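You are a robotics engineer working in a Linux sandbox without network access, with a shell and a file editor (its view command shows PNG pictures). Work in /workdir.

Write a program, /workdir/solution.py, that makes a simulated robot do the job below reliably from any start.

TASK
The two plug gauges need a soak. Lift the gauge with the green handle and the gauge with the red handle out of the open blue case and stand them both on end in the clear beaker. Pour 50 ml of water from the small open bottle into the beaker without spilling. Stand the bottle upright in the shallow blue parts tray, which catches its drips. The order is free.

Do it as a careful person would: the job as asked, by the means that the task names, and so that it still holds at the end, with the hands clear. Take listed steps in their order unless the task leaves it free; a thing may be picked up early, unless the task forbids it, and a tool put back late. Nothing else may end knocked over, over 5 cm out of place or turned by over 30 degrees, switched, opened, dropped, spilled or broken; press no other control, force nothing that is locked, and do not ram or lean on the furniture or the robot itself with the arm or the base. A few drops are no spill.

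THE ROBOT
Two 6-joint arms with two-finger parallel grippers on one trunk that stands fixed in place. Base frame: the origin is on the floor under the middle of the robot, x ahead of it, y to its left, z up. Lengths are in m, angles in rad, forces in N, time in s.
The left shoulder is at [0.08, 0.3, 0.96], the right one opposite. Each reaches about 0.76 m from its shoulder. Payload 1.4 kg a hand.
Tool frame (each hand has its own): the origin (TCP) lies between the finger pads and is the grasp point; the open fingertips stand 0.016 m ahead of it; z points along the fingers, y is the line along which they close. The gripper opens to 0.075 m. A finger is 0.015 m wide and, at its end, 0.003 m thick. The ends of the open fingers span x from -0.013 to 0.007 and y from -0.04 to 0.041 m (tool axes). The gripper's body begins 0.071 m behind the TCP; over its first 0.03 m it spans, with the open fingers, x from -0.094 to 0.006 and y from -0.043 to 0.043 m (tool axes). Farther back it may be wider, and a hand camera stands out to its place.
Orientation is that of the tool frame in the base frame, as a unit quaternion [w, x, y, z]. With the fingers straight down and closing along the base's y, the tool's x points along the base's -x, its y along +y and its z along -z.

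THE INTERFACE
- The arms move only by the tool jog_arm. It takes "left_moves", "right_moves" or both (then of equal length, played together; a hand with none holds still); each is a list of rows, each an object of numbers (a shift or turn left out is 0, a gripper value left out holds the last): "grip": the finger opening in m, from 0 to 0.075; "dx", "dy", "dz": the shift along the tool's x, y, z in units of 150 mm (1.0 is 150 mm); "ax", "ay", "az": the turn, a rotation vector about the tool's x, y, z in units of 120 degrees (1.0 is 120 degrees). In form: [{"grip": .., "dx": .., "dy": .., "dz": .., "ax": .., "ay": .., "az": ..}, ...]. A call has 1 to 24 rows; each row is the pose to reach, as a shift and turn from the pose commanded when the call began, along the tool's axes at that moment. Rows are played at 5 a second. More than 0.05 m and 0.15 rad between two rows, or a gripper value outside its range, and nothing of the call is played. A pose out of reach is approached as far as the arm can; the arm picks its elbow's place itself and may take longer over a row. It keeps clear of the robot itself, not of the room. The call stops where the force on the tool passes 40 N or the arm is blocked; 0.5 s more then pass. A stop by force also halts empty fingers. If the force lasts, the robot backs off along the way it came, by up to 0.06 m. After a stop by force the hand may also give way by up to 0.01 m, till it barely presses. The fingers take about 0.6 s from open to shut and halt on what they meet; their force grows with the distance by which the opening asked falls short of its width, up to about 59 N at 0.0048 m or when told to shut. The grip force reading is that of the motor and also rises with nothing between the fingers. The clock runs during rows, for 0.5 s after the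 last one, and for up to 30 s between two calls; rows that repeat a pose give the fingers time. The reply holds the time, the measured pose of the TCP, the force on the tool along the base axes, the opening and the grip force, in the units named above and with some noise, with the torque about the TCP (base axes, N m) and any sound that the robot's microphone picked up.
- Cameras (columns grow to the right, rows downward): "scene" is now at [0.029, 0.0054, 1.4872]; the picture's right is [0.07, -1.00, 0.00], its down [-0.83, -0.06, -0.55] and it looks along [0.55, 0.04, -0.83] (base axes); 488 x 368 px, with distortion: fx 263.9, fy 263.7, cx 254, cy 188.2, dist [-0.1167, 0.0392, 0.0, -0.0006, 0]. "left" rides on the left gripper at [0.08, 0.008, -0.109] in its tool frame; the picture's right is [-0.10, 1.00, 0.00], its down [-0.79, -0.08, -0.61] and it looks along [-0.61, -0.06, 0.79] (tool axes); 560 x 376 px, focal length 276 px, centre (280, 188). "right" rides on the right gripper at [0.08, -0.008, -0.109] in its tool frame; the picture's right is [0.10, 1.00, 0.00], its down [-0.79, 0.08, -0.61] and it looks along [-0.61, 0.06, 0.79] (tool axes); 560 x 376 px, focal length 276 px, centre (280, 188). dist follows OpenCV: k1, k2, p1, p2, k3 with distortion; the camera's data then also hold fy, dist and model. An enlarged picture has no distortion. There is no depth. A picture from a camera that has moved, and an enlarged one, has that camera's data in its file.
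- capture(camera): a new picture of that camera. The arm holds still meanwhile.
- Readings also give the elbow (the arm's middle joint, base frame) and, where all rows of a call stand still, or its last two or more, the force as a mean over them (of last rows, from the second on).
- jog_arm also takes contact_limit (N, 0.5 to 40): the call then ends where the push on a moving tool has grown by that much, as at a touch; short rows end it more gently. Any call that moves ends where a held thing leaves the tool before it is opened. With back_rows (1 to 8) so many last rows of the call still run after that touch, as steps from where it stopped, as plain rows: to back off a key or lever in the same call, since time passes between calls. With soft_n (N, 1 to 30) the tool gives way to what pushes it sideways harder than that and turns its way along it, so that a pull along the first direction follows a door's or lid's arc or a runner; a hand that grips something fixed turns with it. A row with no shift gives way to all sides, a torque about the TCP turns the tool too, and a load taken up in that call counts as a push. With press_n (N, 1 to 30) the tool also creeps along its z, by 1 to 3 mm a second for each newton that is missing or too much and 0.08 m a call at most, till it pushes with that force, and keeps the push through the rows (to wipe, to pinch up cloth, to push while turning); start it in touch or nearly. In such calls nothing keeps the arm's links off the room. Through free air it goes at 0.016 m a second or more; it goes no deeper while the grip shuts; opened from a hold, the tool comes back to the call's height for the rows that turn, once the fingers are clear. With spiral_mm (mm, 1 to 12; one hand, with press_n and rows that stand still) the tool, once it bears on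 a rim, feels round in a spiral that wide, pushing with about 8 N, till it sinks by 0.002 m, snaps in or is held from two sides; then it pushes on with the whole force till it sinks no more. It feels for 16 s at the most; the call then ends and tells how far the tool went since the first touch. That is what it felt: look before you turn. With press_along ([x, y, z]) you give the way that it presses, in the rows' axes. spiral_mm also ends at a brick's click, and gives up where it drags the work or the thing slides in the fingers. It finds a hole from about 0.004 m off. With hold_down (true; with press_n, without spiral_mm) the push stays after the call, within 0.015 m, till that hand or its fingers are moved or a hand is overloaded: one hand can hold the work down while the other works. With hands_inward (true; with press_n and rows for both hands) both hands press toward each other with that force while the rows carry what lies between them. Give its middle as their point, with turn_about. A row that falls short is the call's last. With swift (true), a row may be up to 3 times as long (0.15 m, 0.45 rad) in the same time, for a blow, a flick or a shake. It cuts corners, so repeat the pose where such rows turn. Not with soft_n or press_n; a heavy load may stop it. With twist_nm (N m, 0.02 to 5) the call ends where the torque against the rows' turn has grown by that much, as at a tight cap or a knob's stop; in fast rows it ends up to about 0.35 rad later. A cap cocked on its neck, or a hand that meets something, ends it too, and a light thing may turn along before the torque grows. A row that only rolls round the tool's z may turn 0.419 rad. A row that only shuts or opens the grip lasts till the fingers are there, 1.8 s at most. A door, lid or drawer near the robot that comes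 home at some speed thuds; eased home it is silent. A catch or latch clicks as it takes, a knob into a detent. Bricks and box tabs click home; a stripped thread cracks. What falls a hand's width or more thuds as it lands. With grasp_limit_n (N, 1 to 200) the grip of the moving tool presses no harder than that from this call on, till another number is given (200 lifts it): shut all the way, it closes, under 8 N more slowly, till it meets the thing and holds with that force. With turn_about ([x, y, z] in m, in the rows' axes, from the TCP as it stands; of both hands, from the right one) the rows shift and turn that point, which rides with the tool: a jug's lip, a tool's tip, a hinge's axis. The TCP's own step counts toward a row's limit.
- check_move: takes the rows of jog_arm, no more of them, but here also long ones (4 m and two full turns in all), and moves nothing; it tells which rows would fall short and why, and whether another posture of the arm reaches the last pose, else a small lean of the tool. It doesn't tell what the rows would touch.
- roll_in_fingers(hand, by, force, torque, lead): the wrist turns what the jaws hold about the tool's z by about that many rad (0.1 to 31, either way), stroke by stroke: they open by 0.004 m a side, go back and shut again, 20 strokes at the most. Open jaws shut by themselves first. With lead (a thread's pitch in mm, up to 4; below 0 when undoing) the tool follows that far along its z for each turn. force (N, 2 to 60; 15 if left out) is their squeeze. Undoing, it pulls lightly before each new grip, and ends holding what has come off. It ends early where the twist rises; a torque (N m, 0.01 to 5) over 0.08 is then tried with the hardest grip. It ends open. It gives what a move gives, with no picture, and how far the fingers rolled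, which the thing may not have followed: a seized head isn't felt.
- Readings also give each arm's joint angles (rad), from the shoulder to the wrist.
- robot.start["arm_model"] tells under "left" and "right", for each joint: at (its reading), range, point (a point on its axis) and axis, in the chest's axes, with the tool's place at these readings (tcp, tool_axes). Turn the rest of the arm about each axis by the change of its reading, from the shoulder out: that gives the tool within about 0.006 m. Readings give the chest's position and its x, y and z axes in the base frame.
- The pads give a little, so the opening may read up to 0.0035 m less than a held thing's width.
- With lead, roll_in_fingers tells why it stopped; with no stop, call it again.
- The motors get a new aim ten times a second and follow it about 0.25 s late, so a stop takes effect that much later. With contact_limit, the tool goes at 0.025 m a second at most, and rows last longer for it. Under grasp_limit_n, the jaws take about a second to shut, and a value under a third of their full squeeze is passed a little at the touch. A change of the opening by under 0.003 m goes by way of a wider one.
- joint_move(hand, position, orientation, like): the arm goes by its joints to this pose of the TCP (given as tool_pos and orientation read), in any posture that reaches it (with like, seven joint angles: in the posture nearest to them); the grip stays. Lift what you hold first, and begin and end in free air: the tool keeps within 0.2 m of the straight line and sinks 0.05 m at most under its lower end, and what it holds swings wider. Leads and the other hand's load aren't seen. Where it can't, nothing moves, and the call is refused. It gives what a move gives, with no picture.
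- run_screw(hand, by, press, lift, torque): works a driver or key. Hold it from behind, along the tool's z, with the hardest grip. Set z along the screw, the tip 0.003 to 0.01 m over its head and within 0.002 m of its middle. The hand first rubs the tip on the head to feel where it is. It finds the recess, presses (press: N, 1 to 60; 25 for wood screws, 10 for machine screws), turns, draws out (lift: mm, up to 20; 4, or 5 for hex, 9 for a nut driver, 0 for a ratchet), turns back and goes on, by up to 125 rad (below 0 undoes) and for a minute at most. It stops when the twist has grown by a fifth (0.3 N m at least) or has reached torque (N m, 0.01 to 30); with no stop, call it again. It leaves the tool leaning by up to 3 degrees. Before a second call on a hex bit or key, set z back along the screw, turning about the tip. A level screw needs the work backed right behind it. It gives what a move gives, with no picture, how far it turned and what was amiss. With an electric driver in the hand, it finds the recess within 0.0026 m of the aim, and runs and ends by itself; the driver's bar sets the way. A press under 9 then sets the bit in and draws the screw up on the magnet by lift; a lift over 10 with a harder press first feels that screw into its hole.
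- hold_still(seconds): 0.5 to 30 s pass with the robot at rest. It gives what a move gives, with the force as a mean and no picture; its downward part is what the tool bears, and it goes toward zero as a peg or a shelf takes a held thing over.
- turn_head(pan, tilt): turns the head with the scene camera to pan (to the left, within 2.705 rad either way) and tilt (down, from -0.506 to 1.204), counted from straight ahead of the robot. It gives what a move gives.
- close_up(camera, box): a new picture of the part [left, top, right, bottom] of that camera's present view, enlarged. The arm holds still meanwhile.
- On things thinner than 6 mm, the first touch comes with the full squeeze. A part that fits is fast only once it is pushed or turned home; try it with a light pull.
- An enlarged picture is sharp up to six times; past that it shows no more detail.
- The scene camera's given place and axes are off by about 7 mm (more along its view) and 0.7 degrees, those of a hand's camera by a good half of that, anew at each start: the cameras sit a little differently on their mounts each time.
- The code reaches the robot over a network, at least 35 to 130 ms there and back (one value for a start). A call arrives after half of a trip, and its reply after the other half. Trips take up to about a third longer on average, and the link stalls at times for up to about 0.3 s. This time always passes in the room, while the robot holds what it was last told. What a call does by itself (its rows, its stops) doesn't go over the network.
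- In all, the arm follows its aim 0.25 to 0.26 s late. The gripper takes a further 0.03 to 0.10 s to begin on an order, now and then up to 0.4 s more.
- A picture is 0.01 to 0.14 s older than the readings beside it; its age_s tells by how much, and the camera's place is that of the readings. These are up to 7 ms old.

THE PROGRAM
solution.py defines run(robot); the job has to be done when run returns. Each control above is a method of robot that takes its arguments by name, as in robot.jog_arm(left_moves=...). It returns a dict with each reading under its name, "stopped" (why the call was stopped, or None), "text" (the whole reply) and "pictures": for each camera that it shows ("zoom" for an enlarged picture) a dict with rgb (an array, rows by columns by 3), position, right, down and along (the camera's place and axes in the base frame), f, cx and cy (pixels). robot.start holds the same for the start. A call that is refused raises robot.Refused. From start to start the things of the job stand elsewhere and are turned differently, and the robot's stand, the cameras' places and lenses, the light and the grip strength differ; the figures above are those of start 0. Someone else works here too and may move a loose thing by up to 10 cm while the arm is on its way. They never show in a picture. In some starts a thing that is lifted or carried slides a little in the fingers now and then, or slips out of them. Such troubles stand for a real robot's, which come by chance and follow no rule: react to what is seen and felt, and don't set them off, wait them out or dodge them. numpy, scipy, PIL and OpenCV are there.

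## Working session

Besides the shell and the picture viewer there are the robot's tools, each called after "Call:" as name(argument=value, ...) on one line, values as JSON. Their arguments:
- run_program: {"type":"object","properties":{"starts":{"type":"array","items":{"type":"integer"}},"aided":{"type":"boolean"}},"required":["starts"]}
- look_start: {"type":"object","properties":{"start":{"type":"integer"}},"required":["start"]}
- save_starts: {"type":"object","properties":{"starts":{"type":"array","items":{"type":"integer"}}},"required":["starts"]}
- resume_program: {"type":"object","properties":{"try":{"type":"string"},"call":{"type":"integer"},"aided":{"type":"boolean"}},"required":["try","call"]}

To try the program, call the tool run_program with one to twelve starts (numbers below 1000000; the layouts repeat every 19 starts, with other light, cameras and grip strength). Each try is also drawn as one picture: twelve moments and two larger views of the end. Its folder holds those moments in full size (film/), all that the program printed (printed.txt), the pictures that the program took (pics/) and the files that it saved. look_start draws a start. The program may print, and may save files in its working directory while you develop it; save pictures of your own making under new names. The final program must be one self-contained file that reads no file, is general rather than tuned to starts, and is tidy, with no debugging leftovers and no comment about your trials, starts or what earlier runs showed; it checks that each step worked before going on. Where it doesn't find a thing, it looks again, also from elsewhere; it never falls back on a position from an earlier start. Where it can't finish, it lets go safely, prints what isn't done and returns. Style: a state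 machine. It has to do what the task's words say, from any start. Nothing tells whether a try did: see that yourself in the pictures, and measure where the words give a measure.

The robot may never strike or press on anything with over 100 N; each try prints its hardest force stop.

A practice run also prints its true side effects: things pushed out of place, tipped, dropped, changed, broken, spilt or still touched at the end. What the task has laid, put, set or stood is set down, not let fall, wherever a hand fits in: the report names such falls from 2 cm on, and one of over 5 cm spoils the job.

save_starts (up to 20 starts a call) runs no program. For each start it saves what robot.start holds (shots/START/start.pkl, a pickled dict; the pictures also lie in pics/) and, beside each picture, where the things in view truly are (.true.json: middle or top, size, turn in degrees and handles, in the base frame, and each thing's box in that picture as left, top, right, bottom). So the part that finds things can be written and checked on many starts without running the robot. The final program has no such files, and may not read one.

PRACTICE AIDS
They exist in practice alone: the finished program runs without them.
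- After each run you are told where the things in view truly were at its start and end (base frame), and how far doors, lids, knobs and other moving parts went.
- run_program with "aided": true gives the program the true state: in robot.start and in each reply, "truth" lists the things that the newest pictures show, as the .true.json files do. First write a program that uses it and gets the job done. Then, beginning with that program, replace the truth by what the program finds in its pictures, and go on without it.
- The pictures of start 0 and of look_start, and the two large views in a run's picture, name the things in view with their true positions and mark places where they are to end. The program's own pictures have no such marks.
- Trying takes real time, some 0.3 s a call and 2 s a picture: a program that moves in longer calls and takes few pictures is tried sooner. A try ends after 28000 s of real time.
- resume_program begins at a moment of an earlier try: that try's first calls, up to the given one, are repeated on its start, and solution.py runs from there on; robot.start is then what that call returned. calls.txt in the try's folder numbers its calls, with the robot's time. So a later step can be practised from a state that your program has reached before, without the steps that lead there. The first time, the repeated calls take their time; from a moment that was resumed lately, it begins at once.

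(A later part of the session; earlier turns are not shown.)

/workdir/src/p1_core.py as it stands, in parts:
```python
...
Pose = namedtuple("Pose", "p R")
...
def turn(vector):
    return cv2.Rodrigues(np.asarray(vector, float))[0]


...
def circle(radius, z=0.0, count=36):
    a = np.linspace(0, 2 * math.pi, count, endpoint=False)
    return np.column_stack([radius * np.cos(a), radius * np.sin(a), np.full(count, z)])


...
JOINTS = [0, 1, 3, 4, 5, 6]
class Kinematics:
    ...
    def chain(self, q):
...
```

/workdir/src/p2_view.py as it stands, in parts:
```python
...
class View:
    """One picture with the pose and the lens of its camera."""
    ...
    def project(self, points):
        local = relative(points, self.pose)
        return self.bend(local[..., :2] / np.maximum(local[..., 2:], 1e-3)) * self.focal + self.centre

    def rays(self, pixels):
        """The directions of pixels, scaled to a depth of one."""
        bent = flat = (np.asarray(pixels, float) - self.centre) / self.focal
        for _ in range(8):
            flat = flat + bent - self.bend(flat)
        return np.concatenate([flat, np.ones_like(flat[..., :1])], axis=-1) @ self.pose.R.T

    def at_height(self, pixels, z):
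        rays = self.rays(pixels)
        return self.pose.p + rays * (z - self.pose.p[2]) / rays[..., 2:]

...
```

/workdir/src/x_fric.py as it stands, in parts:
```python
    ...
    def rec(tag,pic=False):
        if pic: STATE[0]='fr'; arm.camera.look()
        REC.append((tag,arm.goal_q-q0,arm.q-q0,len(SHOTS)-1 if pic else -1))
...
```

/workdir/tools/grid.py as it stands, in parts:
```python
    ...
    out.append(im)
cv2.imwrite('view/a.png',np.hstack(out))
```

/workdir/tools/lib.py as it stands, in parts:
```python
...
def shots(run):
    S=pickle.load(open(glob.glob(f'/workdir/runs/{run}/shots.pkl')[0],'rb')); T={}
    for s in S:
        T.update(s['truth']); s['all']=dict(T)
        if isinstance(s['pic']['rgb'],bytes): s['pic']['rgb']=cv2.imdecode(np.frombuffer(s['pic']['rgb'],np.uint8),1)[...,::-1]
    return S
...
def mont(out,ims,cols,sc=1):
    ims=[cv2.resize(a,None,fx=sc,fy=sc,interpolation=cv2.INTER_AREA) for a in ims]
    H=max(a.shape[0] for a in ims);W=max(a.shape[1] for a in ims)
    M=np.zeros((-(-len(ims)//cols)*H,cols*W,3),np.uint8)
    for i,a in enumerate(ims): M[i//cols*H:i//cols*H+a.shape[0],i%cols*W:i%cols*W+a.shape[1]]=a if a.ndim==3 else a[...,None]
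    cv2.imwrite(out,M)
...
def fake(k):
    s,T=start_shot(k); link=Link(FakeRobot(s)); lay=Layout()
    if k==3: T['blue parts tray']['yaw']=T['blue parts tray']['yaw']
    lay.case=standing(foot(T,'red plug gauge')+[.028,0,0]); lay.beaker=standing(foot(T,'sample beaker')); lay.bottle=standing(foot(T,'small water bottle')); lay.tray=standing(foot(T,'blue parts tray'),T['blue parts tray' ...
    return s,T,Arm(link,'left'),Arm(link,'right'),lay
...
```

```bash
cd /workdir && cat > /tmp/t51.py <<'EOF'
exec(open('/workdir/tools/lib.py').read())
ims=[]
for r,k in enumerate((1,4,18)):
    R=pickle.load(open(f'runs/018_start{k}/rec.pkl','rb')); A=[x for x in R if x[0] in('all','wait')]
    for j in range(6):
        im=np.full((300,300,3),255,np.uint8); P=lambda a,b:(int(150+a*2800),int(150-b*2800))
        for g in np.arange(-.05,.051,.01): cv2.line(im,P(g,-1),P(g,1),(230,230,230)); cv2.line(im,P(-1,g),P(1,g),(230,230,230))
        cv2.line(im,P(-.06,-.06),P(.06,.06),(0,0,0))
        for D,col in ((A,(255,0,0)),([x for x in R if x[0]==j],(0,0,255))):
            pts=[P(x[1][j],x[2][j]) for x in D]; cv2.polylines(im,[np.array(pts)],False,col); [cv2.circle(im,p,2,col,-1) for p in pts]
        cv2.putText(im,f'{k} j{JOINTS[j]}',(5,20),0,.6,(0,0,0),1); ims.append(im)
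mont('view/a.png',ims,6)
# play: image rotation against the reading
for k in (1,4,18):
    R=pickle.load(open(f'runs/018_start{k}/rec.pkl','rb')); S=shots(f'018_start{k}'); s0,T,L,A,lay=fake(k)
    for j in range(6):
        B=[x for x in R if x[0]==j]; v0=View(S[B[0][3]]['pic']); g0=cv2.cvtColor(S[B[0][3]]['pic']['rgb'].copy(),cv2.COLOR_RGB2GRAY)
        q=np.array(S[B[0][3]]['read']['right_joint angles'])[JOINTS]; _,axes,pts=A.kinematics.chain(q)
        m=np.zeros_like(g0); m[:150]=255; m[150:300,:130]=255; m[150:300,420:]=255
        p0=cv2.goodFeaturesToTrack(g0,300,.01,5,mask=m); out=[]
        for x in B[1:]:
            v=View(S[x[3]]['pic']); g=cv2.cvtColor(S[x[3]]['pic']['rgb'].copy(),cv2.COLOR_RGB2GRAY)
            r0=v0.rays(p0[:,0]); ok=r0[:,2]<-.05; W=v0.at_height(p0[ok,0],.88); init=v.project(W).astype(np.float32)[:,None]
            p1,st,_=cv2.calcOpticalFlowPyrLK(g0,g,p0[ok],init.copy(),winSize=(15,15),maxLevel=2,flags=cv2.OPTFLOW_USE_INITIAL_FLOW)
            base=v.pose
            def res(d):
                Rr=turn(axes[j]*d[0]); v.pose=Pose(pts[j]+Rr@(base.p-pts[j]),Rr@base.R); return (v.project(W)-p1[:,0])[st[:,0]>0].ravel()
            f=least_squares(res,[0.],loss='cauchy',f_scale=.4,x_scale=.01); out.append(f'{x[2][j]*1000:5.0f}:{f.x[0]*1000:5.1f}({np.median(abs(f.fun)):.1f})')
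        print(k,JOINTS[j],' '.join(out))
EOF
python /tmp/t51.py
```

```text
1 0    46:  0.9(1.0)    34:  4.9(2.3)    22:  4.2(0.5)     3:  4.1(0.7)   -27:  4.2(8.6)   -50:  2.6(2.5)   -34: -1.5(4.9)   -24: -1.3(1.8)     1: -0.5(1.4)
1 1    54:  0.3(1.0)    47:  2.7(0.6)    28:  1.3(0.3)    16:  0.7(0.7)    -3:  0.5(1.6)   -19:  0.3(2.3)   -19: -0.3(1.9)   -17: -0.5(1.9)    -2: -0.5(1.1)
1 3    50: -0.6(0.7)    43: -0.7(0.3)    29: -0.5(0.3)    -9: -0.2(0.6)   -56:  0.4(0.8)   -21:  0.6(1.5)    14:  0.2(1.0)    17: -0.5(1.3)   -39: -0.1(0.6)
1 4    78:  0.3(0.3)    51:  0.7(0.3)    18: -0.1(0.4)    -6: -0.8(1.2)   -25: -1.8(1.9)   -39: -1.3(2.3)   -39: -1.3(1.9)   -45: -2.0(1.8)   -20: -0.1(0.9)
1 5    47:  0.9(2.6)    38:  1.6(0.3)    30:  1.5(0.3)    16:  2.9(0.3)   -24:  0.8(1.3)   -42:  0.5(1.8)   -33: -2.3(1.6)   -26: -2.9(1.8)    -9: -2.4(1.1)
1 6    44:  0.6(0.3)    37:-15.7(2.9)    30:  0.5(0.3)     8:  1.8(0.5)   -22:  2.4(0.4)   -39:  2.0(0.5)   -36:  0.8(0.5)   -29:  1.0(0.4)    -4:  1.5(0.6)
4 0    50:  0.3(0.5)    39:  5.6(0.4)    23:  4.6(0.3)     4:  2.1(1.4)   -25: -0.1(0.9)   -46: -2.1(0.8)   -34: -7.6(1.3)   -20: -5.4(1.3)    -1: -4.4(1.4)
4 1    37:  2.1(0.8)    46: -4.1(0.3)    27:  1.3(0.2)    16: -1.2(0.6)    -8: -2.6(1.5)   -24: -1.5(2.2)   -24: -3.6(1.9)   -17: -3.2(1.5)    -1: -2.1(1.0)
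4 3    43:  5.2(0.4)    -4:  0.4(0.4)   -12: -0.5(0.4)   -26: -3.0(0.7)   -42: -3.5(1.3)   -61:  1.2(1.9)   -46: -3.8(1.4)    -5: -1.6(0.9)    12: -1.6(0.7)
4 4    53:  9.3(0.5)    52: 12.5(0.3)    17:  4.7(0.5)    13:  7.3(0.5)   -32:  9.1(0.6)   -37:  7.3(0.9)   -32:  6.0(0.6)   -18:  7.4(0.5)   -11:  8.8(0.7)
4 5    45:  0.1(0.7)    38:  3.0(0.2)    30:  4.8(0.3)     7: -0.4(0.5)   -19:  2.3(2.1)   -45: -1.1(1.4)   -35: -2.3(0.7)   -24: -1.8(0.7)    -5: -2.6(0.4)
4 6    44: -0.9(0.3)    37:  1.2(0.3)    25:  1.0(0.3)     6:  3.0(0.5)   -20:  2.7(0.5)   -41:  4.4(0.9)   -36:  0.8(1.1)   -25:  9.5(1.2)    -3: -3.4(0.3)
18 0    49: -2.5(0.5)    35:  3.8(0.5)    24:  2.5(0.3)     3:  2.7(0.5)   -30:  3.1(1.4)   -47:  3.2(2.0)   -35: -1.2(2.1)   -21: -0.9(1.5)    -4: -1.2(0.9)
18 1    37: -3.0(0.6)    39: -0.3(0.5)    11: 12.7(0.8)   -17:  2.3(0.9)   -40:  7.7(1.5)   -48:  1.0(1.9)   -38:  0.6(1.7)   -17: -7.8(1.2)    -8:  0.9(1.0)
18 3    52: -1.2(0.6)     4: -0.8(0.2)    16: -0.1(0.2)   -14:  1.3(0.5)   -80:-14.7(1.0)   -40: 11.1(1.2)    16:  2.8(1.0)     2:  0.7(0.9)    23: -1.4(0.5)
18 4    48:  0.1(0.7)    37:  1.6(0.6)    30:  0.8(0.3)    16:  0.9(0.4)   -12:  1.5(0.9)   -29:  2.7(1.7)   -62:  1.1(1.7)   -41:  0.4(1.0)   -15: -0.3(0.7)
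18 5    47: -0.7(0.3)    38:  0.8(0.2)    30:  1.7(0.2)     7:  2.1(0.6)   -26: -1.0(1.1)   -42:  1.4(1.3)   -35: -0.6(4.3)   -28: -2.7(1.5)    -9: -1.6(1.3)
18 6    48: -6.1(0.8)    36: -0.2(0.5)    27:  0.9(0.2)    10:  0.1(0.4)   -17:  0.8(0.5)   -41:-10.8(1.9)   -34: -0.6(0.6)   -24: -0.6(0.5)    -6: -2.1(0.5)
```

View /workdir/view/a.png

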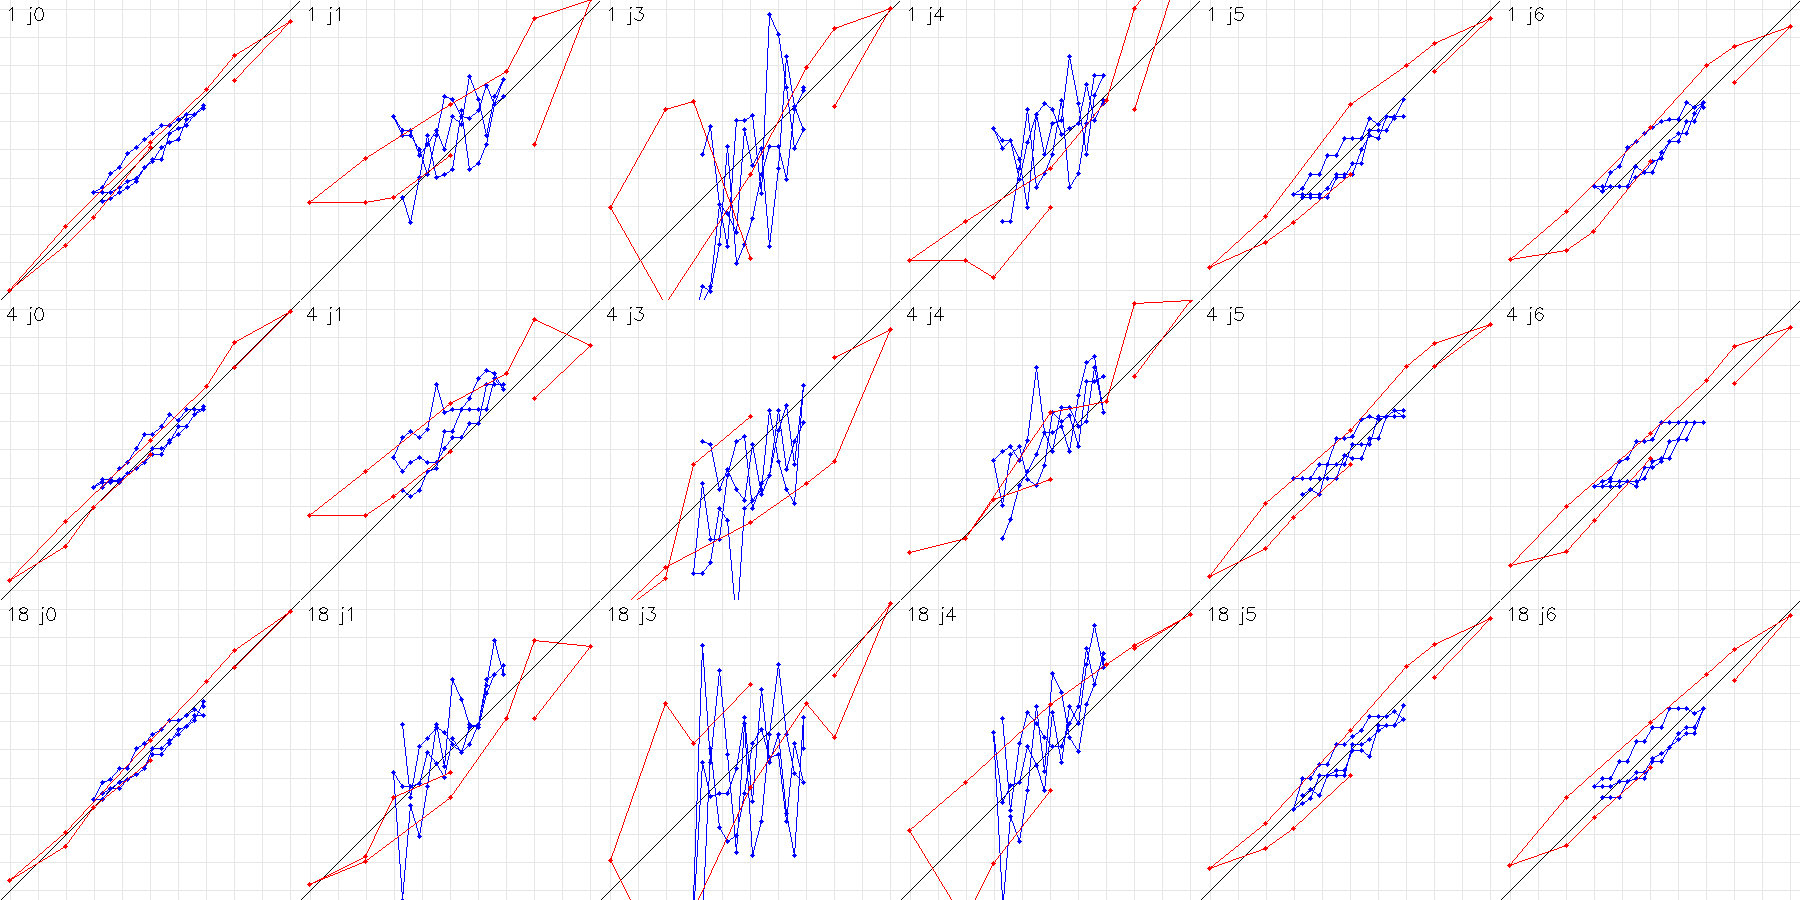

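```bash
cd /workdir; ls; wc -l src/*.py; cat src/p1_core.py
```

```text
__pycache__
pics
runs
shots
solution.py
src
start0
tools
view
   165 src/base0.py
    78 src/dev.py
   403 src/p1_core.py
   192 src/p2_view.py
   274 src/p3_find.py
   317 src/p4_plan.py
   517 src/p5_job.py
    12 src/x_aim.py
    22 src/x_fric.py
     2 src/x_gauges.py
    11 src/x_rim.py
    11 src/x_side.py
    12 src/x_survey.py
  2016 total
"""Soak two plug gauges: pour 50 ml into the beaker, stand the bottle in the tray, stand the gauges in the beaker.

The left hand works the bottle and the right hand the gauges. The head camera finds things roughly and reads the
water level; each hand's own camera guides that hand, because the arms are soft and their readings are a little off.
Lengths are in m; angles are in rad, except headings, pitches and slants, which are in degrees.
"""
import itertools
import math
from collections import Counter, namedtuple

import cv2
import numpy as np
from scipy import ndimage
from scipy.optimize import least_squares
from scipy.spatial.transform import Rotation

# Sizes of the workplace and its things.
BENCH_Z = 0.88
BEAKER_RADIUS, BEAKER_BORE, BEAKER_HEIGHT, BEAKER_FLOOR = 0.036, 0.033, 0.095, 0.003
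BOTTLE_RADIUS, BOTTLE_HEIGHT, MOUTH_RADIUS = 0.0245, 0.14, 0.011
TRAY_SIZE, TRAY_FLOOR = (0.15, 0.11, 0.018), 0.004
CASE_SIZE, CASE_FLOOR, LID_OPEN = (0.13, 0.164, 0.028), 0.0035, 105
LID_SIZE, LABEL_SPAN = (0.012, 0.164, 0.132), (0.051, 0.090)
FOOT_RING, RIM = (0.0219, 0.0265, 0.001), (0.0337, 0.0354, 0.094)  # inner radius, outer radius, height
SPOUT_LENGTH, SPOUT_ARC = 0.0035, 29
CASE_WALLS = [((x, 0, 0.014), (0.005, 0.164, 0.028)) for x in (-0.0625, 0.0625)] + [((-0.072, 0.02, 0.023), (0.02, 0.02, 0.046))]
CASE_WALLS += [((0, y, 0.014), (0.13, 0.005, 0.028)) for y in (-0.0795, 0.0795)]
WATER_INDEX = 1.333
WORK_AREA = (0.28, 0.74), (-0.5, 0.55)
CONTROLS_Y = 0.49  # the belt's controls stand on the bench somewhere left of this
GAUGE_LENGTH, HANDLE_LENGTH, HANDLE_FLATS, HANDLE_RADIUS, STEEL_RADIUS = 0.08, 0.054, 0.013, 0.0072, 0.005

# The gripper in its tool frame: rows of (z, x of the finger's slanted edge, finger thickness).
FINGER = np.array([(0.016, -0.003, 0.003), (0.004, -0.014, 0.005), (-0.0085, -0.0255, 0.007), (-0.029, -0.046, 0.012),
                   (-0.041, -0.060, 0.016), (-0.047, -0.077, 0.018), (-0.053, -0.094, 0.020), (-0.095, -0.094, 0.022)])
FINGER_BACK, TIP_ROUNDING = 0.0065, 0.0045
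HAND_CAMERA = np.array([0.08, 0.0, -0.109])
WIDE_OPEN = 0.075
UP = np.array([0.0, 0.0, 1.0])


class Setback(Exception):
    """A step did not work out."""


# ---------------------------------------------------------------------------------------------------------- geometry

Pose = namedtuple("Pose", "p R")
NO_ERROR = Pose(np.zeros(3), np.eye(3))


def unit(v):
    return np.asarray(v, float) / np.linalg.norm(v)


def turn(vector):
    return cv2.Rodrigues(np.asarray(vector, float))[0]


def turn_vector(matrix):
    return Rotation.from_matrix(matrix).as_rotvec()


def turn_about(axis, degrees):
    return turn(unit(axis) * math.radians(degrees))


def turn_between(a, b):
    """The least rotation that takes direction a to direction b."""
    axis = np.cross(unit(a), unit(b))
    return turn(axis / max(np.linalg.norm(axis), 1e-9) * math.atan2(np.linalg.norm(axis), unit(a) @ unit(b)))


def level(degrees):
    """The level unit vector of a heading."""
    return np.array([math.cos(math.radians(degrees)), math.sin(math.radians(degrees)), 0.0])


def heading_of(v):
    return math.degrees(math.atan2(v[1], v[0]))


def flat_distance(a, b):
    return math.hypot(a[0] - b[0], a[1] - b[1])


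def pointing(heading, pitch):
    """Tool axes with the fingers along a heading, pitched down, and the hand camera underneath."""
    side = level(heading + 90)
    z = turn_about(side, pitch) @ level(heading)
    return np.column_stack([np.cross(side, z), side, z])


def shifted(pose, shift):
    return Pose(pose.p + shift, pose.R)


def placed(points, pose):
    return np.asarray(points) @ pose.R.T + pose.p


def relative(points, pose):
    return (np.asarray(points) - pose.p) @ pose.R


def composed(frame, pose):
    return Pose(placed(pose.p, frame), frame.R @ pose.R)


def seen_from(frame, pose):
    return Pose(relative(pose.p, frame), frame.R.T @ pose.R)


def angle_between(a, b):
    return math.degrees(math.acos(np.clip(unit(a) @ unit(b), -1, 1)))


def circle(radius, z=0.0, count=36):
    a = np.linspace(0, 2 * math.pi, count, endpoint=False)
    return np.column_stack([radius * np.cos(a), radius * np.sin(a), np.full(count, z)])


def gripper_points(gap):
    """Points on the fingers, the body, the wrist and the hand camera, in the tool frame."""
    points = []
    for z in np.linspace(FINGER[0, 0], FINGER[-1, 0], 24):
        edge, thick = (np.interp(-z, -FINGER[:, 0], FINGER[:, k]) for k in (1, 2))
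        points += itertools.product(np.linspace(FINGER_BACK, edge, 5), (-gap / 2 - thick, 0, gap / 2 + thick), [z])
    points += itertools.product(np.linspace(FINGER_BACK, -0.094, 5), (-0.043, 0.043), (-0.071, -0.101))
    for z in np.linspace(-0.1, -0.2, 5):
        points += list(circle(0.034, z, 10) + [-0.044, 0, 0])
    points += itertools.product((0.03, 0.055, 0.08, 0.108), (-0.022, 0.022), (-0.105, -0.135))
    return np.array(points)


def depth_out(beyond):
    """The distance from a body, negative inside it, given how far a point lies beyond each of its square faces."""
    return np.linalg.norm(np.maximum(beyond, 0), axis=-1) + np.minimum(beyond.max(axis=-1), 0)


class Obstacles:
    """Upright cylinders and boxes that a hand has to keep clear of."""

    def __init__(self):
        self.cylinders, self.boxes = [], []

    def add_cylinder(self, foot, radius, height):
        self.cylinders.append((foot, radius, height))

    def add_box(self, pose, size):
        self.boxes.append((pose, np.array(size) / 2))

    def clearance(self, points):
        """The least distance of the points from any obstacle, negative inside one."""
        beyond = [np.column_stack([np.hypot(*(points - foot)[:, :2].T) - radius, points[:, 2] - foot[2] - height])
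                  for foot, radius, height in self.cylinders]
        beyond += [np.abs(relative(points, pose)) - half for pose, half in self.boxes]
        return min((depth_out(d).min() for d in beyond), default=1.0)


# -------------------------------------------------------------------------------------------------------------- arms

JOINTS = [0, 1, 3, 4, 5, 6]


class Kinematics:
    """Forward and inverse kinematics of one arm, from the robot's own arm model."""

    MARGIN = np.array([0.05, 0.05, 0.2, 0.05, 0.1, 0.05])
    AMPLE = np.array([0.15, 0.15, 0.85, 0.15, 0.3, 0.15])
    EXACT = 2e-4

    def __init__(self, model, chest):
        self.zero = np.array(model["at"])[JOINTS]
        self.axes = np.array([unit(model["axis"][j]) for j in JOINTS])
        self.points = np.array(model["point"])[JOINTS] + chest
        self.low, self.high = np.array(model["range"])[JOINTS].T
        self.tool = Pose(np.array(model["tcp"]) + chest, Rotation.from_matrix(np.array(model["tool_axes"]).T).as_matrix())

    def chain(self, q):
        R, t, axes, points = np.eye(3), np.zeros(3), [], []
        for axis, point, angle in zip(self.axes, self.points, q - self.zero):
            axes.append(R @ axis)
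            points.append(R @ point + t)
            step = turn(axis * angle)
            t, R = t + R @ (point - step @ point), R @ step
        return Pose(R @ self.tool.p + t, R @ self.tool.R), np.array(axes), np.array(points)

    def pose(self, q):
        return self.chain(q)[0]

    def descend(self, goal, q):
        """From a posture toward a pose. Returns how far the pose is still missed, and the posture."""
        low, high, best = self.low + self.MARGIN, self.high - self.MARGIN, (math.inf, q)
        for _ in range(40):
            pose, axes, points = self.chain(q)
            error = np.r_[goal.p - pose.p, 0.2 * cv2.Rodrigues(goal.R @ pose.R.T)[0].ravel()]
            miss, last = np.linalg.norm(error), best[0]
            best = (miss, q) if miss < last else best
            if miss < self.EXACT or abs(miss - last) < 1e-5:
                break
            jacobian = np.r_[np.cross(axes, pose.p - points).T, 0.2 * axes.T]
            for _ in range(2):
                step = jacobian.T @ np.linalg.solve(jacobian @ jacobian.T + (1e-5 + 0.02 * miss) * np.eye(6), error)
                jacobian[:, ((q <= low) & (step < 0)) | ((q >= high) & (step > 0))] = 0
            q = np.clip(q + step / max(1, np.abs(step).max() / 0.5), low, high)
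        return best

    def solve(self, goal, near=None, within=EXACT):
        """Joint angles for a pose, continuing from `near` if given; None if it is out of reach."""
        seeds = [near] if near is not None else [np.array([0, 0.4, 1.6, 0.5, 1.57, roll]) for roll in (0, 1.5, -1.5)]
        return next((q for miss, q in (self.descend(goal, seed) for seed in seeds) if miss < within), None)

    def ease(self, *poses):
        """How far the joints stay from their ends over some neighbouring poses: 1 is ample, below 0 is out of reach."""
        q, least = None, 1.0
        for pose in poses:
            q = self.solve(pose, q)
            if q is None:
                return -1.0
            least = min(least, *(np.minimum(q - self.low, self.high - q) - self.MARGIN) / (self.AMPLE - self.MARGIN))
        return least


class Link:
    """The robot, with its newest readings."""

    def __init__(self, robot):
        self.robot, self.readings = robot, robot.start

    def call(self, name, **arguments):
        try:
            reply = getattr(self.robot, name)(**arguments)
        except self.robot.Refused as refusal:
            raise Setback(f"{name} was refused: {refusal}") from refusal
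        if "left_tool_pos" in reply:
            self.readings = reply
        return reply

    def wait(self, seconds):
        self.call("hold_still", seconds=seconds)


class Arm:
    """One arm. It keeps track of the commanded pose and leads each soft joint by its friction and its load."""

    FRICTION = np.array([0.003, 0.010, 0.010, 0.008, 0.006, 0.004])
    MOST_TRIM = 0.045
    RAISE = np.array([0, -1.0, -0.5, 0.3, 0, 0])

    def __init__(self, link, side):
        self.link, self.side = link, side
        self.kinematics = Kinematics(link.robot.start["arm_model"][side], np.array(link.robot.start["chest position"]))
        self.base = self.kinematics.points[0]
        self.camera = Camera(link, side, self)
        self.error = NO_ERROR
        self.resume()

    def resume(self):
        """Take up from where the arm stands."""
        self.aim, self.goal_q = self.read_pose, self.q
        self.trim, self.way = np.zeros(6), np.zeros(6)

    def reading(self, name):
        return self.link.readings[f"{self.side}_{name}"]

    def corrected(self, pose):
        """Where the tool truly is at a reading, as far as `error` is known."""
        return Pose(pose.p + self.error.p, self.error.R @ pose.R)

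    def as_read(self, pose):
        return Pose(pose.p - self.error.p, self.error.R.T @ pose.R)

    @property
    def read_pose(self):
        w, x, y, z = self.reading("orientation")
        return Pose(np.array(self.reading("tool_pos")), Rotation.from_quat([x, y, z, w]).as_matrix())

    @property
    def pose(self):
        return self.corrected(self.read_pose)

    @property
    def goal(self):
        return self.corrected(self.kinematics.pose(self.goal_q))

    @property
    def q(self):
        return np.array(self.reading("joint angles"))[JOINTS]

    @property
    def gap(self):
        return self.reading("finger_gap")

    def bearing(self, point):
        return heading_of(point - self.base)

    def ease(self, *poses):
        return self.kinematics.ease(*map(self.as_read, poses))

    def limbs(self, q):
        """Points round the upper arm and round the forearm in a posture."""
        shoulder, elbow, wrist = self.kinematics.chain(q)[2][1:4]
        return [np.concatenate([end + circle(radius, 0, 12) @ turn_between(UP, b - a).T for end in (a, b)])
                for a, b, radius in ((shoulder, elbow, 0.05), (elbow, wrist, 0.03))]

    def learn_error(self, seen, true):
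        """Correct the readings by an upright thing that the hand's camera sees elsewhere than it stands."""
        upright, tool = turn_between(seen.R[:, 2], UP), self.pose.p
        self.error = Pose(self.error.p + true.p + upright @ (tool - seen.p) - tool, upright @ self.error.R)

    def play(self, postures, grip=None):
        """Send joint postures as rows, one row each."""
        kin = self.kinematics
        for first in range(0, len(postures), 24):
            rows = []
            for q in postures[first:first + 24]:
                self.way = np.clip(self.way + (q - self.goal_q) / 0.003, -1, 1)
                self.goal_q = q
                aim = kin.pose(np.clip(q + self.FRICTION * self.way + self.trim, kin.low + 0.02, kin.high - 0.02))
                move = np.r_[relative(aim.p, self.aim) / 0.15, turn_vector(self.aim.R.T @ aim.R) / math.radians(120)]
                rows.append(dict(zip(("dx", "dy", "dz", "ax", "ay", "az"), move.tolist())))
                if grip is not None:
                    rows[-1]["grip"] = grip
            try:
                reply = self.link.call("jog_arm", **{f"{self.side}_moves": rows})
                if reply["stopped"] or "out of reach" in reply["text"]:
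                    raise Setback(f"the {self.side} arm stopped short: {reply['stopped'] or 'out of reach'}")
            except Setback:
                self.resume()
                raise
            self.aim = aim

    def move(self, *poses, step=0.025, swing=0.08, grip=None):
        """Go through the poses in straight lines, by at most `step` and `swing` a row."""
        start, q, postures = self.goal, self.goal_q, []
        for end in poses:
            rotation = turn_vector(start.R.T @ end.R)
            count = math.ceil(max(np.linalg.norm(end.p - start.p) / step, np.linalg.norm(rotation) / swing, 1))
            for part in np.arange(1, count + 1) / count:
                pose = Pose(start.p + (end.p - start.p) * part, start.R @ turn(rotation * part))
                q = self.kinematics.solve(self.as_read(pose), q, within=0.01)
                if q is None:
                    raise Setback(f"a pose is out of the {self.side} arm's reach")
                postures.append(q)
            start = end
        self.play(postures, grip)

    def travel(self, goal, obstacles, load=(), grip=None):
        """Swing by the joints to a pose, in an arc as high as the obstacles call for."""
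        kin = self.kinematics
        end = kin.solve(self.as_read(goal))
        if end is None:
            raise Setback(f"a pose is out of the {self.side} arm's reach")
        body = np.array([*gripper_points(max(self.gap, grip or 0)), *load])
        share = np.linspace(0, 1, 120)
        arcs = []
        for height in (0, 0.1, 0.2, 0.35, 0.5):
            way = self.goal_q + np.outer(share, end - self.goal_q) + np.outer(np.sin(math.pi * share), height * self.RAISE)
            way = np.clip(way, kin.low + kin.MARGIN, kin.high - kin.MARGIN)
            room = [obstacles.clearance(placed(body, kin.pose(q))) for q in way[::7]]
            arcs.append((min(room), way))
            if min(room) > min(0.035, room[0], room[-1]) - 0.003:
                break
        way = max(arcs, key=lambda arc: arc[0])[1]
        poses = [kin.pose(q) for q in way]
        rows = np.cumsum([0] + [max(np.linalg.norm(b.p - a.p) / 0.03, np.linalg.norm(turn_vector(a.R.T @ b.R)) / 0.1)
                                for a, b in zip(poses, poses[1:])])
        self.play([way[min(np.searchsorted(rows, row), len(way) - 1)]
                   for row in np.linspace(0, rows[-1], math.ceil(rows[-1]) + 2)[1:]], grip)

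    def rise(self, z):
        """Go straight up to a height, or as far as the arm reaches."""
        start = self.goal
        for lift in np.arange(z - start.p[2], 0.005, -0.02):
            if self.kinematics.solve(self.as_read(shifted(start, lift * UP)), self.goal_q) is not None:
                return self.move(shifted(start, lift * UP))

    def settle(self, within=0.002):
        """Trim the joints till the tool stands at its goal. Only for use in free air."""
        for _ in range(3):
            goal, pose = self.goal, self.pose
            if np.linalg.norm(goal.p - pose.p) < within and np.linalg.norm(turn_vector(goal.R.T @ pose.R)) < 8 * within:
                return
            short = self.goal_q - self.q
            short[np.abs(short) < 0.002] = 0
            self.trim = np.clip(self.trim + short, -self.MOST_TRIM, self.MOST_TRIM)
            self.way = np.where(short == 0, self.way, np.sign(short))
            self.play([self.goal_q])

    def lower_till_touch(self, depth, step=0.003):
        """Feel down by at most `depth`; the tool has touched where it stops following. Returns whether it has."""
        lag = self.pose.p[2] - self.goal.p[2]
        for _ in range(math.ceil(depth / step)):
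            before = self.pose.p[2]
            self.move(shifted(self.goal, -step * UP), step=step)
            if self.pose.p[2] - self.goal.p[2] - lag > 0.0045 and before - self.pose.p[2] < 0.4 * step:
                return True
        return False

    def set_gap(self, gap, force=None):
        limit = {} if force is None else {"grasp_limit_n": force}
        self.link.call("jog_arm", **{f"{self.side}_moves": [{"grip": gap}] * 3}, **limit)
```

```bash
cd /workdir; cat src/p2_view.py
```

```text
# ------------------------------------------------------------------------------------------------------------ seeing

# Hue and its half width in degrees, and the least saturation.
COLOURS = {"label": (38, 13, 0.4), "faint label": (38, 15, 0.2), "red": (-5, 22, 0.27), "green": (143, 32, 0.27),
           "case": (216, 20, 0.3)}


def white_balanced(rgb):
    pixels = rgb[::4, ::4].reshape(-1, 3)
    most = pixels.max(axis=1)
    grey = pixels[(most > 60) & (most < 235) & (pixels.min(axis=1) > 0.7 * most)]
    return rgb if len(grey) < 300 else rgb / np.median(grey / grey.mean(axis=1, keepdims=True), axis=0)


class View:
    """One picture with the pose and the lens of its camera."""

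    def __init__(self, picture):
        self.rgb = white_balanced(np.asarray(picture["rgb"], np.float32))
        self.size = np.array(self.rgb.shape[1::-1])
        axes = np.column_stack([picture["right"], picture["down"], picture["along"]])
        self.pose = Pose(np.array(picture["position"]), Rotation.from_matrix(axes).as_matrix())
        self.focal = np.array([picture["f"], picture.get("fy", picture["f"])], float)
        self.centre = np.array([picture["cx"], picture["cy"]]) - 0.5
        self.dist = np.array(picture.get("dist", np.zeros(5)), float)

    def bend(self, flat):
        k1, k2, p1, p2, k3 = self.dist
        x, y = flat[..., 0], flat[..., 1]
        r2 = x * x + y * y
        scale = 1 + r2 * (k1 + r2 * (k2 + r2 * k3))
        return np.stack([x * scale + 2 * p1 * x * y + p2 * (r2 + 2 * x * x),
                         y * scale + 2 * p2 * x * y + p1 * (r2 + 2 * y * y)], axis=-1)

    def project(self, points):
        local = relative(points, self.pose)
        return self.bend(local[..., :2] / np.maximum(local[..., 2:], 1e-3)) * self.focal + self.centre

    def rays(self, pixels):
        """The directions of pixels, scaled to a depth of one."""
        bent = flat = (np.asarray(pixels, float) - self.centre) / self.focal
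        for _ in range(8):
            flat = flat + bent - self.bend(flat)
        return np.concatenate([flat, np.ones_like(flat[..., :1])], axis=-1) @ self.pose.R.T

    def at_height(self, pixels, z):
        rays = self.rays(pixels)
        return self.pose.p + rays * (z - self.pose.p[2]) / rays[..., 2:]

    def shows(self, points, margin=0):
        pixels = self.project(points)
        return ((pixels >= margin) & (pixels <= self.size - 1 - margin)).all(axis=-1)

    def pixel_size(self, point):
        return relative(point, self.pose)[2] / self.focal[0]

    def sample(self, image, points):
        return ndimage.map_coordinates(image, np.moveaxis(self.project(points)[..., ::-1], -1, 0), order=1, mode="nearest")

    def box_round(self, points):
        """The box for a close-up that shows all the points."""
        pixels = self.project(points)
        low, high = pixels.min(axis=0), pixels.max(axis=0)
        half = self.size / 2 * np.clip(((high - low) / self.size).max(), 1 / 6, 1)
        middle = np.clip((low + high) / 2, half, self.size - half)
        return [int(v) for v in (*(middle - half), *(middle + half))]

    def mask(self, *bodies):
        """The pixels that convex bodies cover."""
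        mask = np.zeros(self.rgb.shape[:2], np.uint8)
        for points in bodies:
            ahead = np.linalg.norm(points - self.pose.p, axis=1) < 2 * relative(points, self.pose)[:, 2]
            if ahead.any():
                cv2.fillConvexPoly(mask, cv2.convexHull(np.rint(self.project(points[ahead])).astype(np.int32)), 1)
        return mask > 0

    def shade(self, blur=0.7):
        """The logarithm of the brightness, so that differences are contrasts."""
        return cv2.GaussianBlur(np.log(self.rgb.mean(axis=2) + 8), (0, 0), blur)

    def paint(self, colour):
        """How surely each pixel has one of the job's colours, from 0 to 1."""
        hue, sat, value = cv2.split(cv2.cvtColor(cv2.GaussianBlur(self.rgb, (0, 0), 0.6), cv2.COLOR_RGB2HSV))
        middle, width, least = COLOURS[colour]
        off = np.abs((hue - middle + 180) % 360 - 180)
        return np.clip(np.minimum.reduce([(width - off) / 12, (sat - least) / 0.2, (value - 22) / 16]) + 0.5, 0, 1)


class Camera:
    """The head's camera, or that of an arm's hand."""

    def __init__(self, link, name, arm=None):
        self.link, self.name, self.arm = link, name, arm
        self.misfit = np.zeros(3)
        self.wide = None

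    def view(self, picture):
        view = View(picture)
        if self.arm is not None:
            view.pose = composed(self.arm.pose, shifted(seen_from(self.arm.read_pose, view.pose), self.misfit))
        return view

    def look(self):
        self.wide = self.view(self.link.call("capture", camera=self.name)["pictures"][self.name])
        return self.wide

    def close_up(self, points):
        """An enlarged picture of some points; the camera must not have moved since its last look."""
        return self.view(self.link.call("close_up", camera=self.name, box=self.wide.box_round(points))["pictures"]["zoom"])


def likeness(before, now, region, hidden, play):
    """How alike the edges in a region of two views are, shifted by up to `play` pixels; 1 if too few of them show."""
    old, new = (np.dstack(np.gradient(view.shade())) for view in (before, now))
    seen = region & ~hidden
    if (old[seen] ** 2).sum() < 0.25 * (old[region] ** 2).sum() or not seen.any():
        return 1.0
    return max(unit(old[seen].ravel()) @ unit(np.roll(new, shift, (0, 1))[seen].ravel())
               for shift in itertools.product(range(-play, play + 1), repeat=2))


Fit = namedtuple("Fit", "pose share")


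def blobs(mask, close=1):
    """The pixels of each patch of a mask, largest first."""
    labels, count = ndimage.label(cv2.morphologyEx(mask.astype(np.uint8), cv2.MORPH_CLOSE, np.ones((close, close))))
    patches = ndimage.value_indices(labels, ignore_value=0).values()
    return sorted((np.column_stack(p[::-1]).astype(np.float32) for p in patches if len(p[0]) > 12), key=len, reverse=True)


def traced(view, pose, loop, count=80):
    """Evenly spread points of a model's closed loop, with their outward normals in the picture."""
    loop = np.r_[loop, loop[:1]]
    pixels = view.project(placed(loop, pose))
    sides = np.diff(pixels, axis=0)
    run = np.r_[0, np.cumsum(np.linalg.norm(sides, axis=1))]
    marks = (np.arange(count) + 0.5) / count * run[-1]
    normals = sides[np.searchsorted(run, marks) - 1] @ [[0, -1], [1, 0]]
    normals *= math.copysign(1, cv2.contourArea(pixels.astype(np.float32), oriented=True))
    points = np.column_stack([np.interp(marks, run, c) for c in loop.T])
    return np.c_[points, normals / np.linalg.norm(normals, axis=1, keepdims=True)]


def silhouette(*parts):
    """The outline of convex parts."""
    def outline(view, pose):
        hulls = [cv2.convexHull(view.project(placed(part, pose)).astype(np.float32), returnPoints=False) for part in parts]
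        return np.concatenate([traced(view, pose, part[hull.ravel()]) for part, hull in zip(parts, hulls)])
    return outline


def tamed(misses):
    """Misses with the large ones made small, so that they can't rule a fit."""
    return np.sign(misses) * np.sqrt(np.log1p(misses ** 2))


def fit_outline(view, image, outline, pose, spread, reaches, least=0.25):
    """Move a model from `pose` till its outline lies where the image falls off by at least `least`.

    `spread` is how far it may shift along and turn about its own axes, `reaches` are the search widths in pixels, and
    the result's share is the part of the outline that was met.
    """
    spread, change, share = np.array(spread, float), np.zeros(6), 0.0

    def moved(c):
        return Pose(pose.p + pose.R @ (c * spread)[:3], pose.R @ turn((c * spread)[3:]))

    for reach in reaches:
        points, normals = np.hsplit(outline(view, moved(change)), [3])
        pixels = view.project(placed(points, moved(change)))
        steps = np.arange(-reach - 3, reach + 3.1, 0.25)
        strips = pixels[:, None] + normals[:, None] * steps[:, None]
        values = ndimage.map_coordinates(image, [strips[..., 1], strips[..., 0]], order=1, mode="nearest")
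        fall = -14 * ndimage.gaussian_filter1d(values, 4, axis=1, order=1, mode="nearest")
        fall[:, np.abs(steps) > reach] = 0
        best = np.argmax(fall * (1 - 0.4 * np.abs(steps) / reach), axis=1)
        peak = np.maximum(fall - 0.6 * fall[np.arange(len(best)), best, None], 0) * (np.abs(steps - steps[best, None]) < 2.5)
        offset = peak @ steps / np.maximum(peak.sum(axis=1), 1e-9)
        met = (fall.max(axis=1) > least) & view.shows(placed(points, moved(change)), 2)
        if met.sum() < 10:
            return Fit(moved(change), 0.0)
        edges, scale = pixels + normals * offset[:, None], max(reach / 4, 0.5)

        def misses(c):
            return ((view.project(placed(points[met], moved(c))) - edges[met]) * normals[met]).sum(axis=1)

        change = least_squares(lambda c: np.r_[tamed(misses(c) / scale), c], change, max_nfev=15).x
        share = (np.abs(misses(change)) < 2 * scale).sum() / len(points)
    return Fit(moved(change), share)
```

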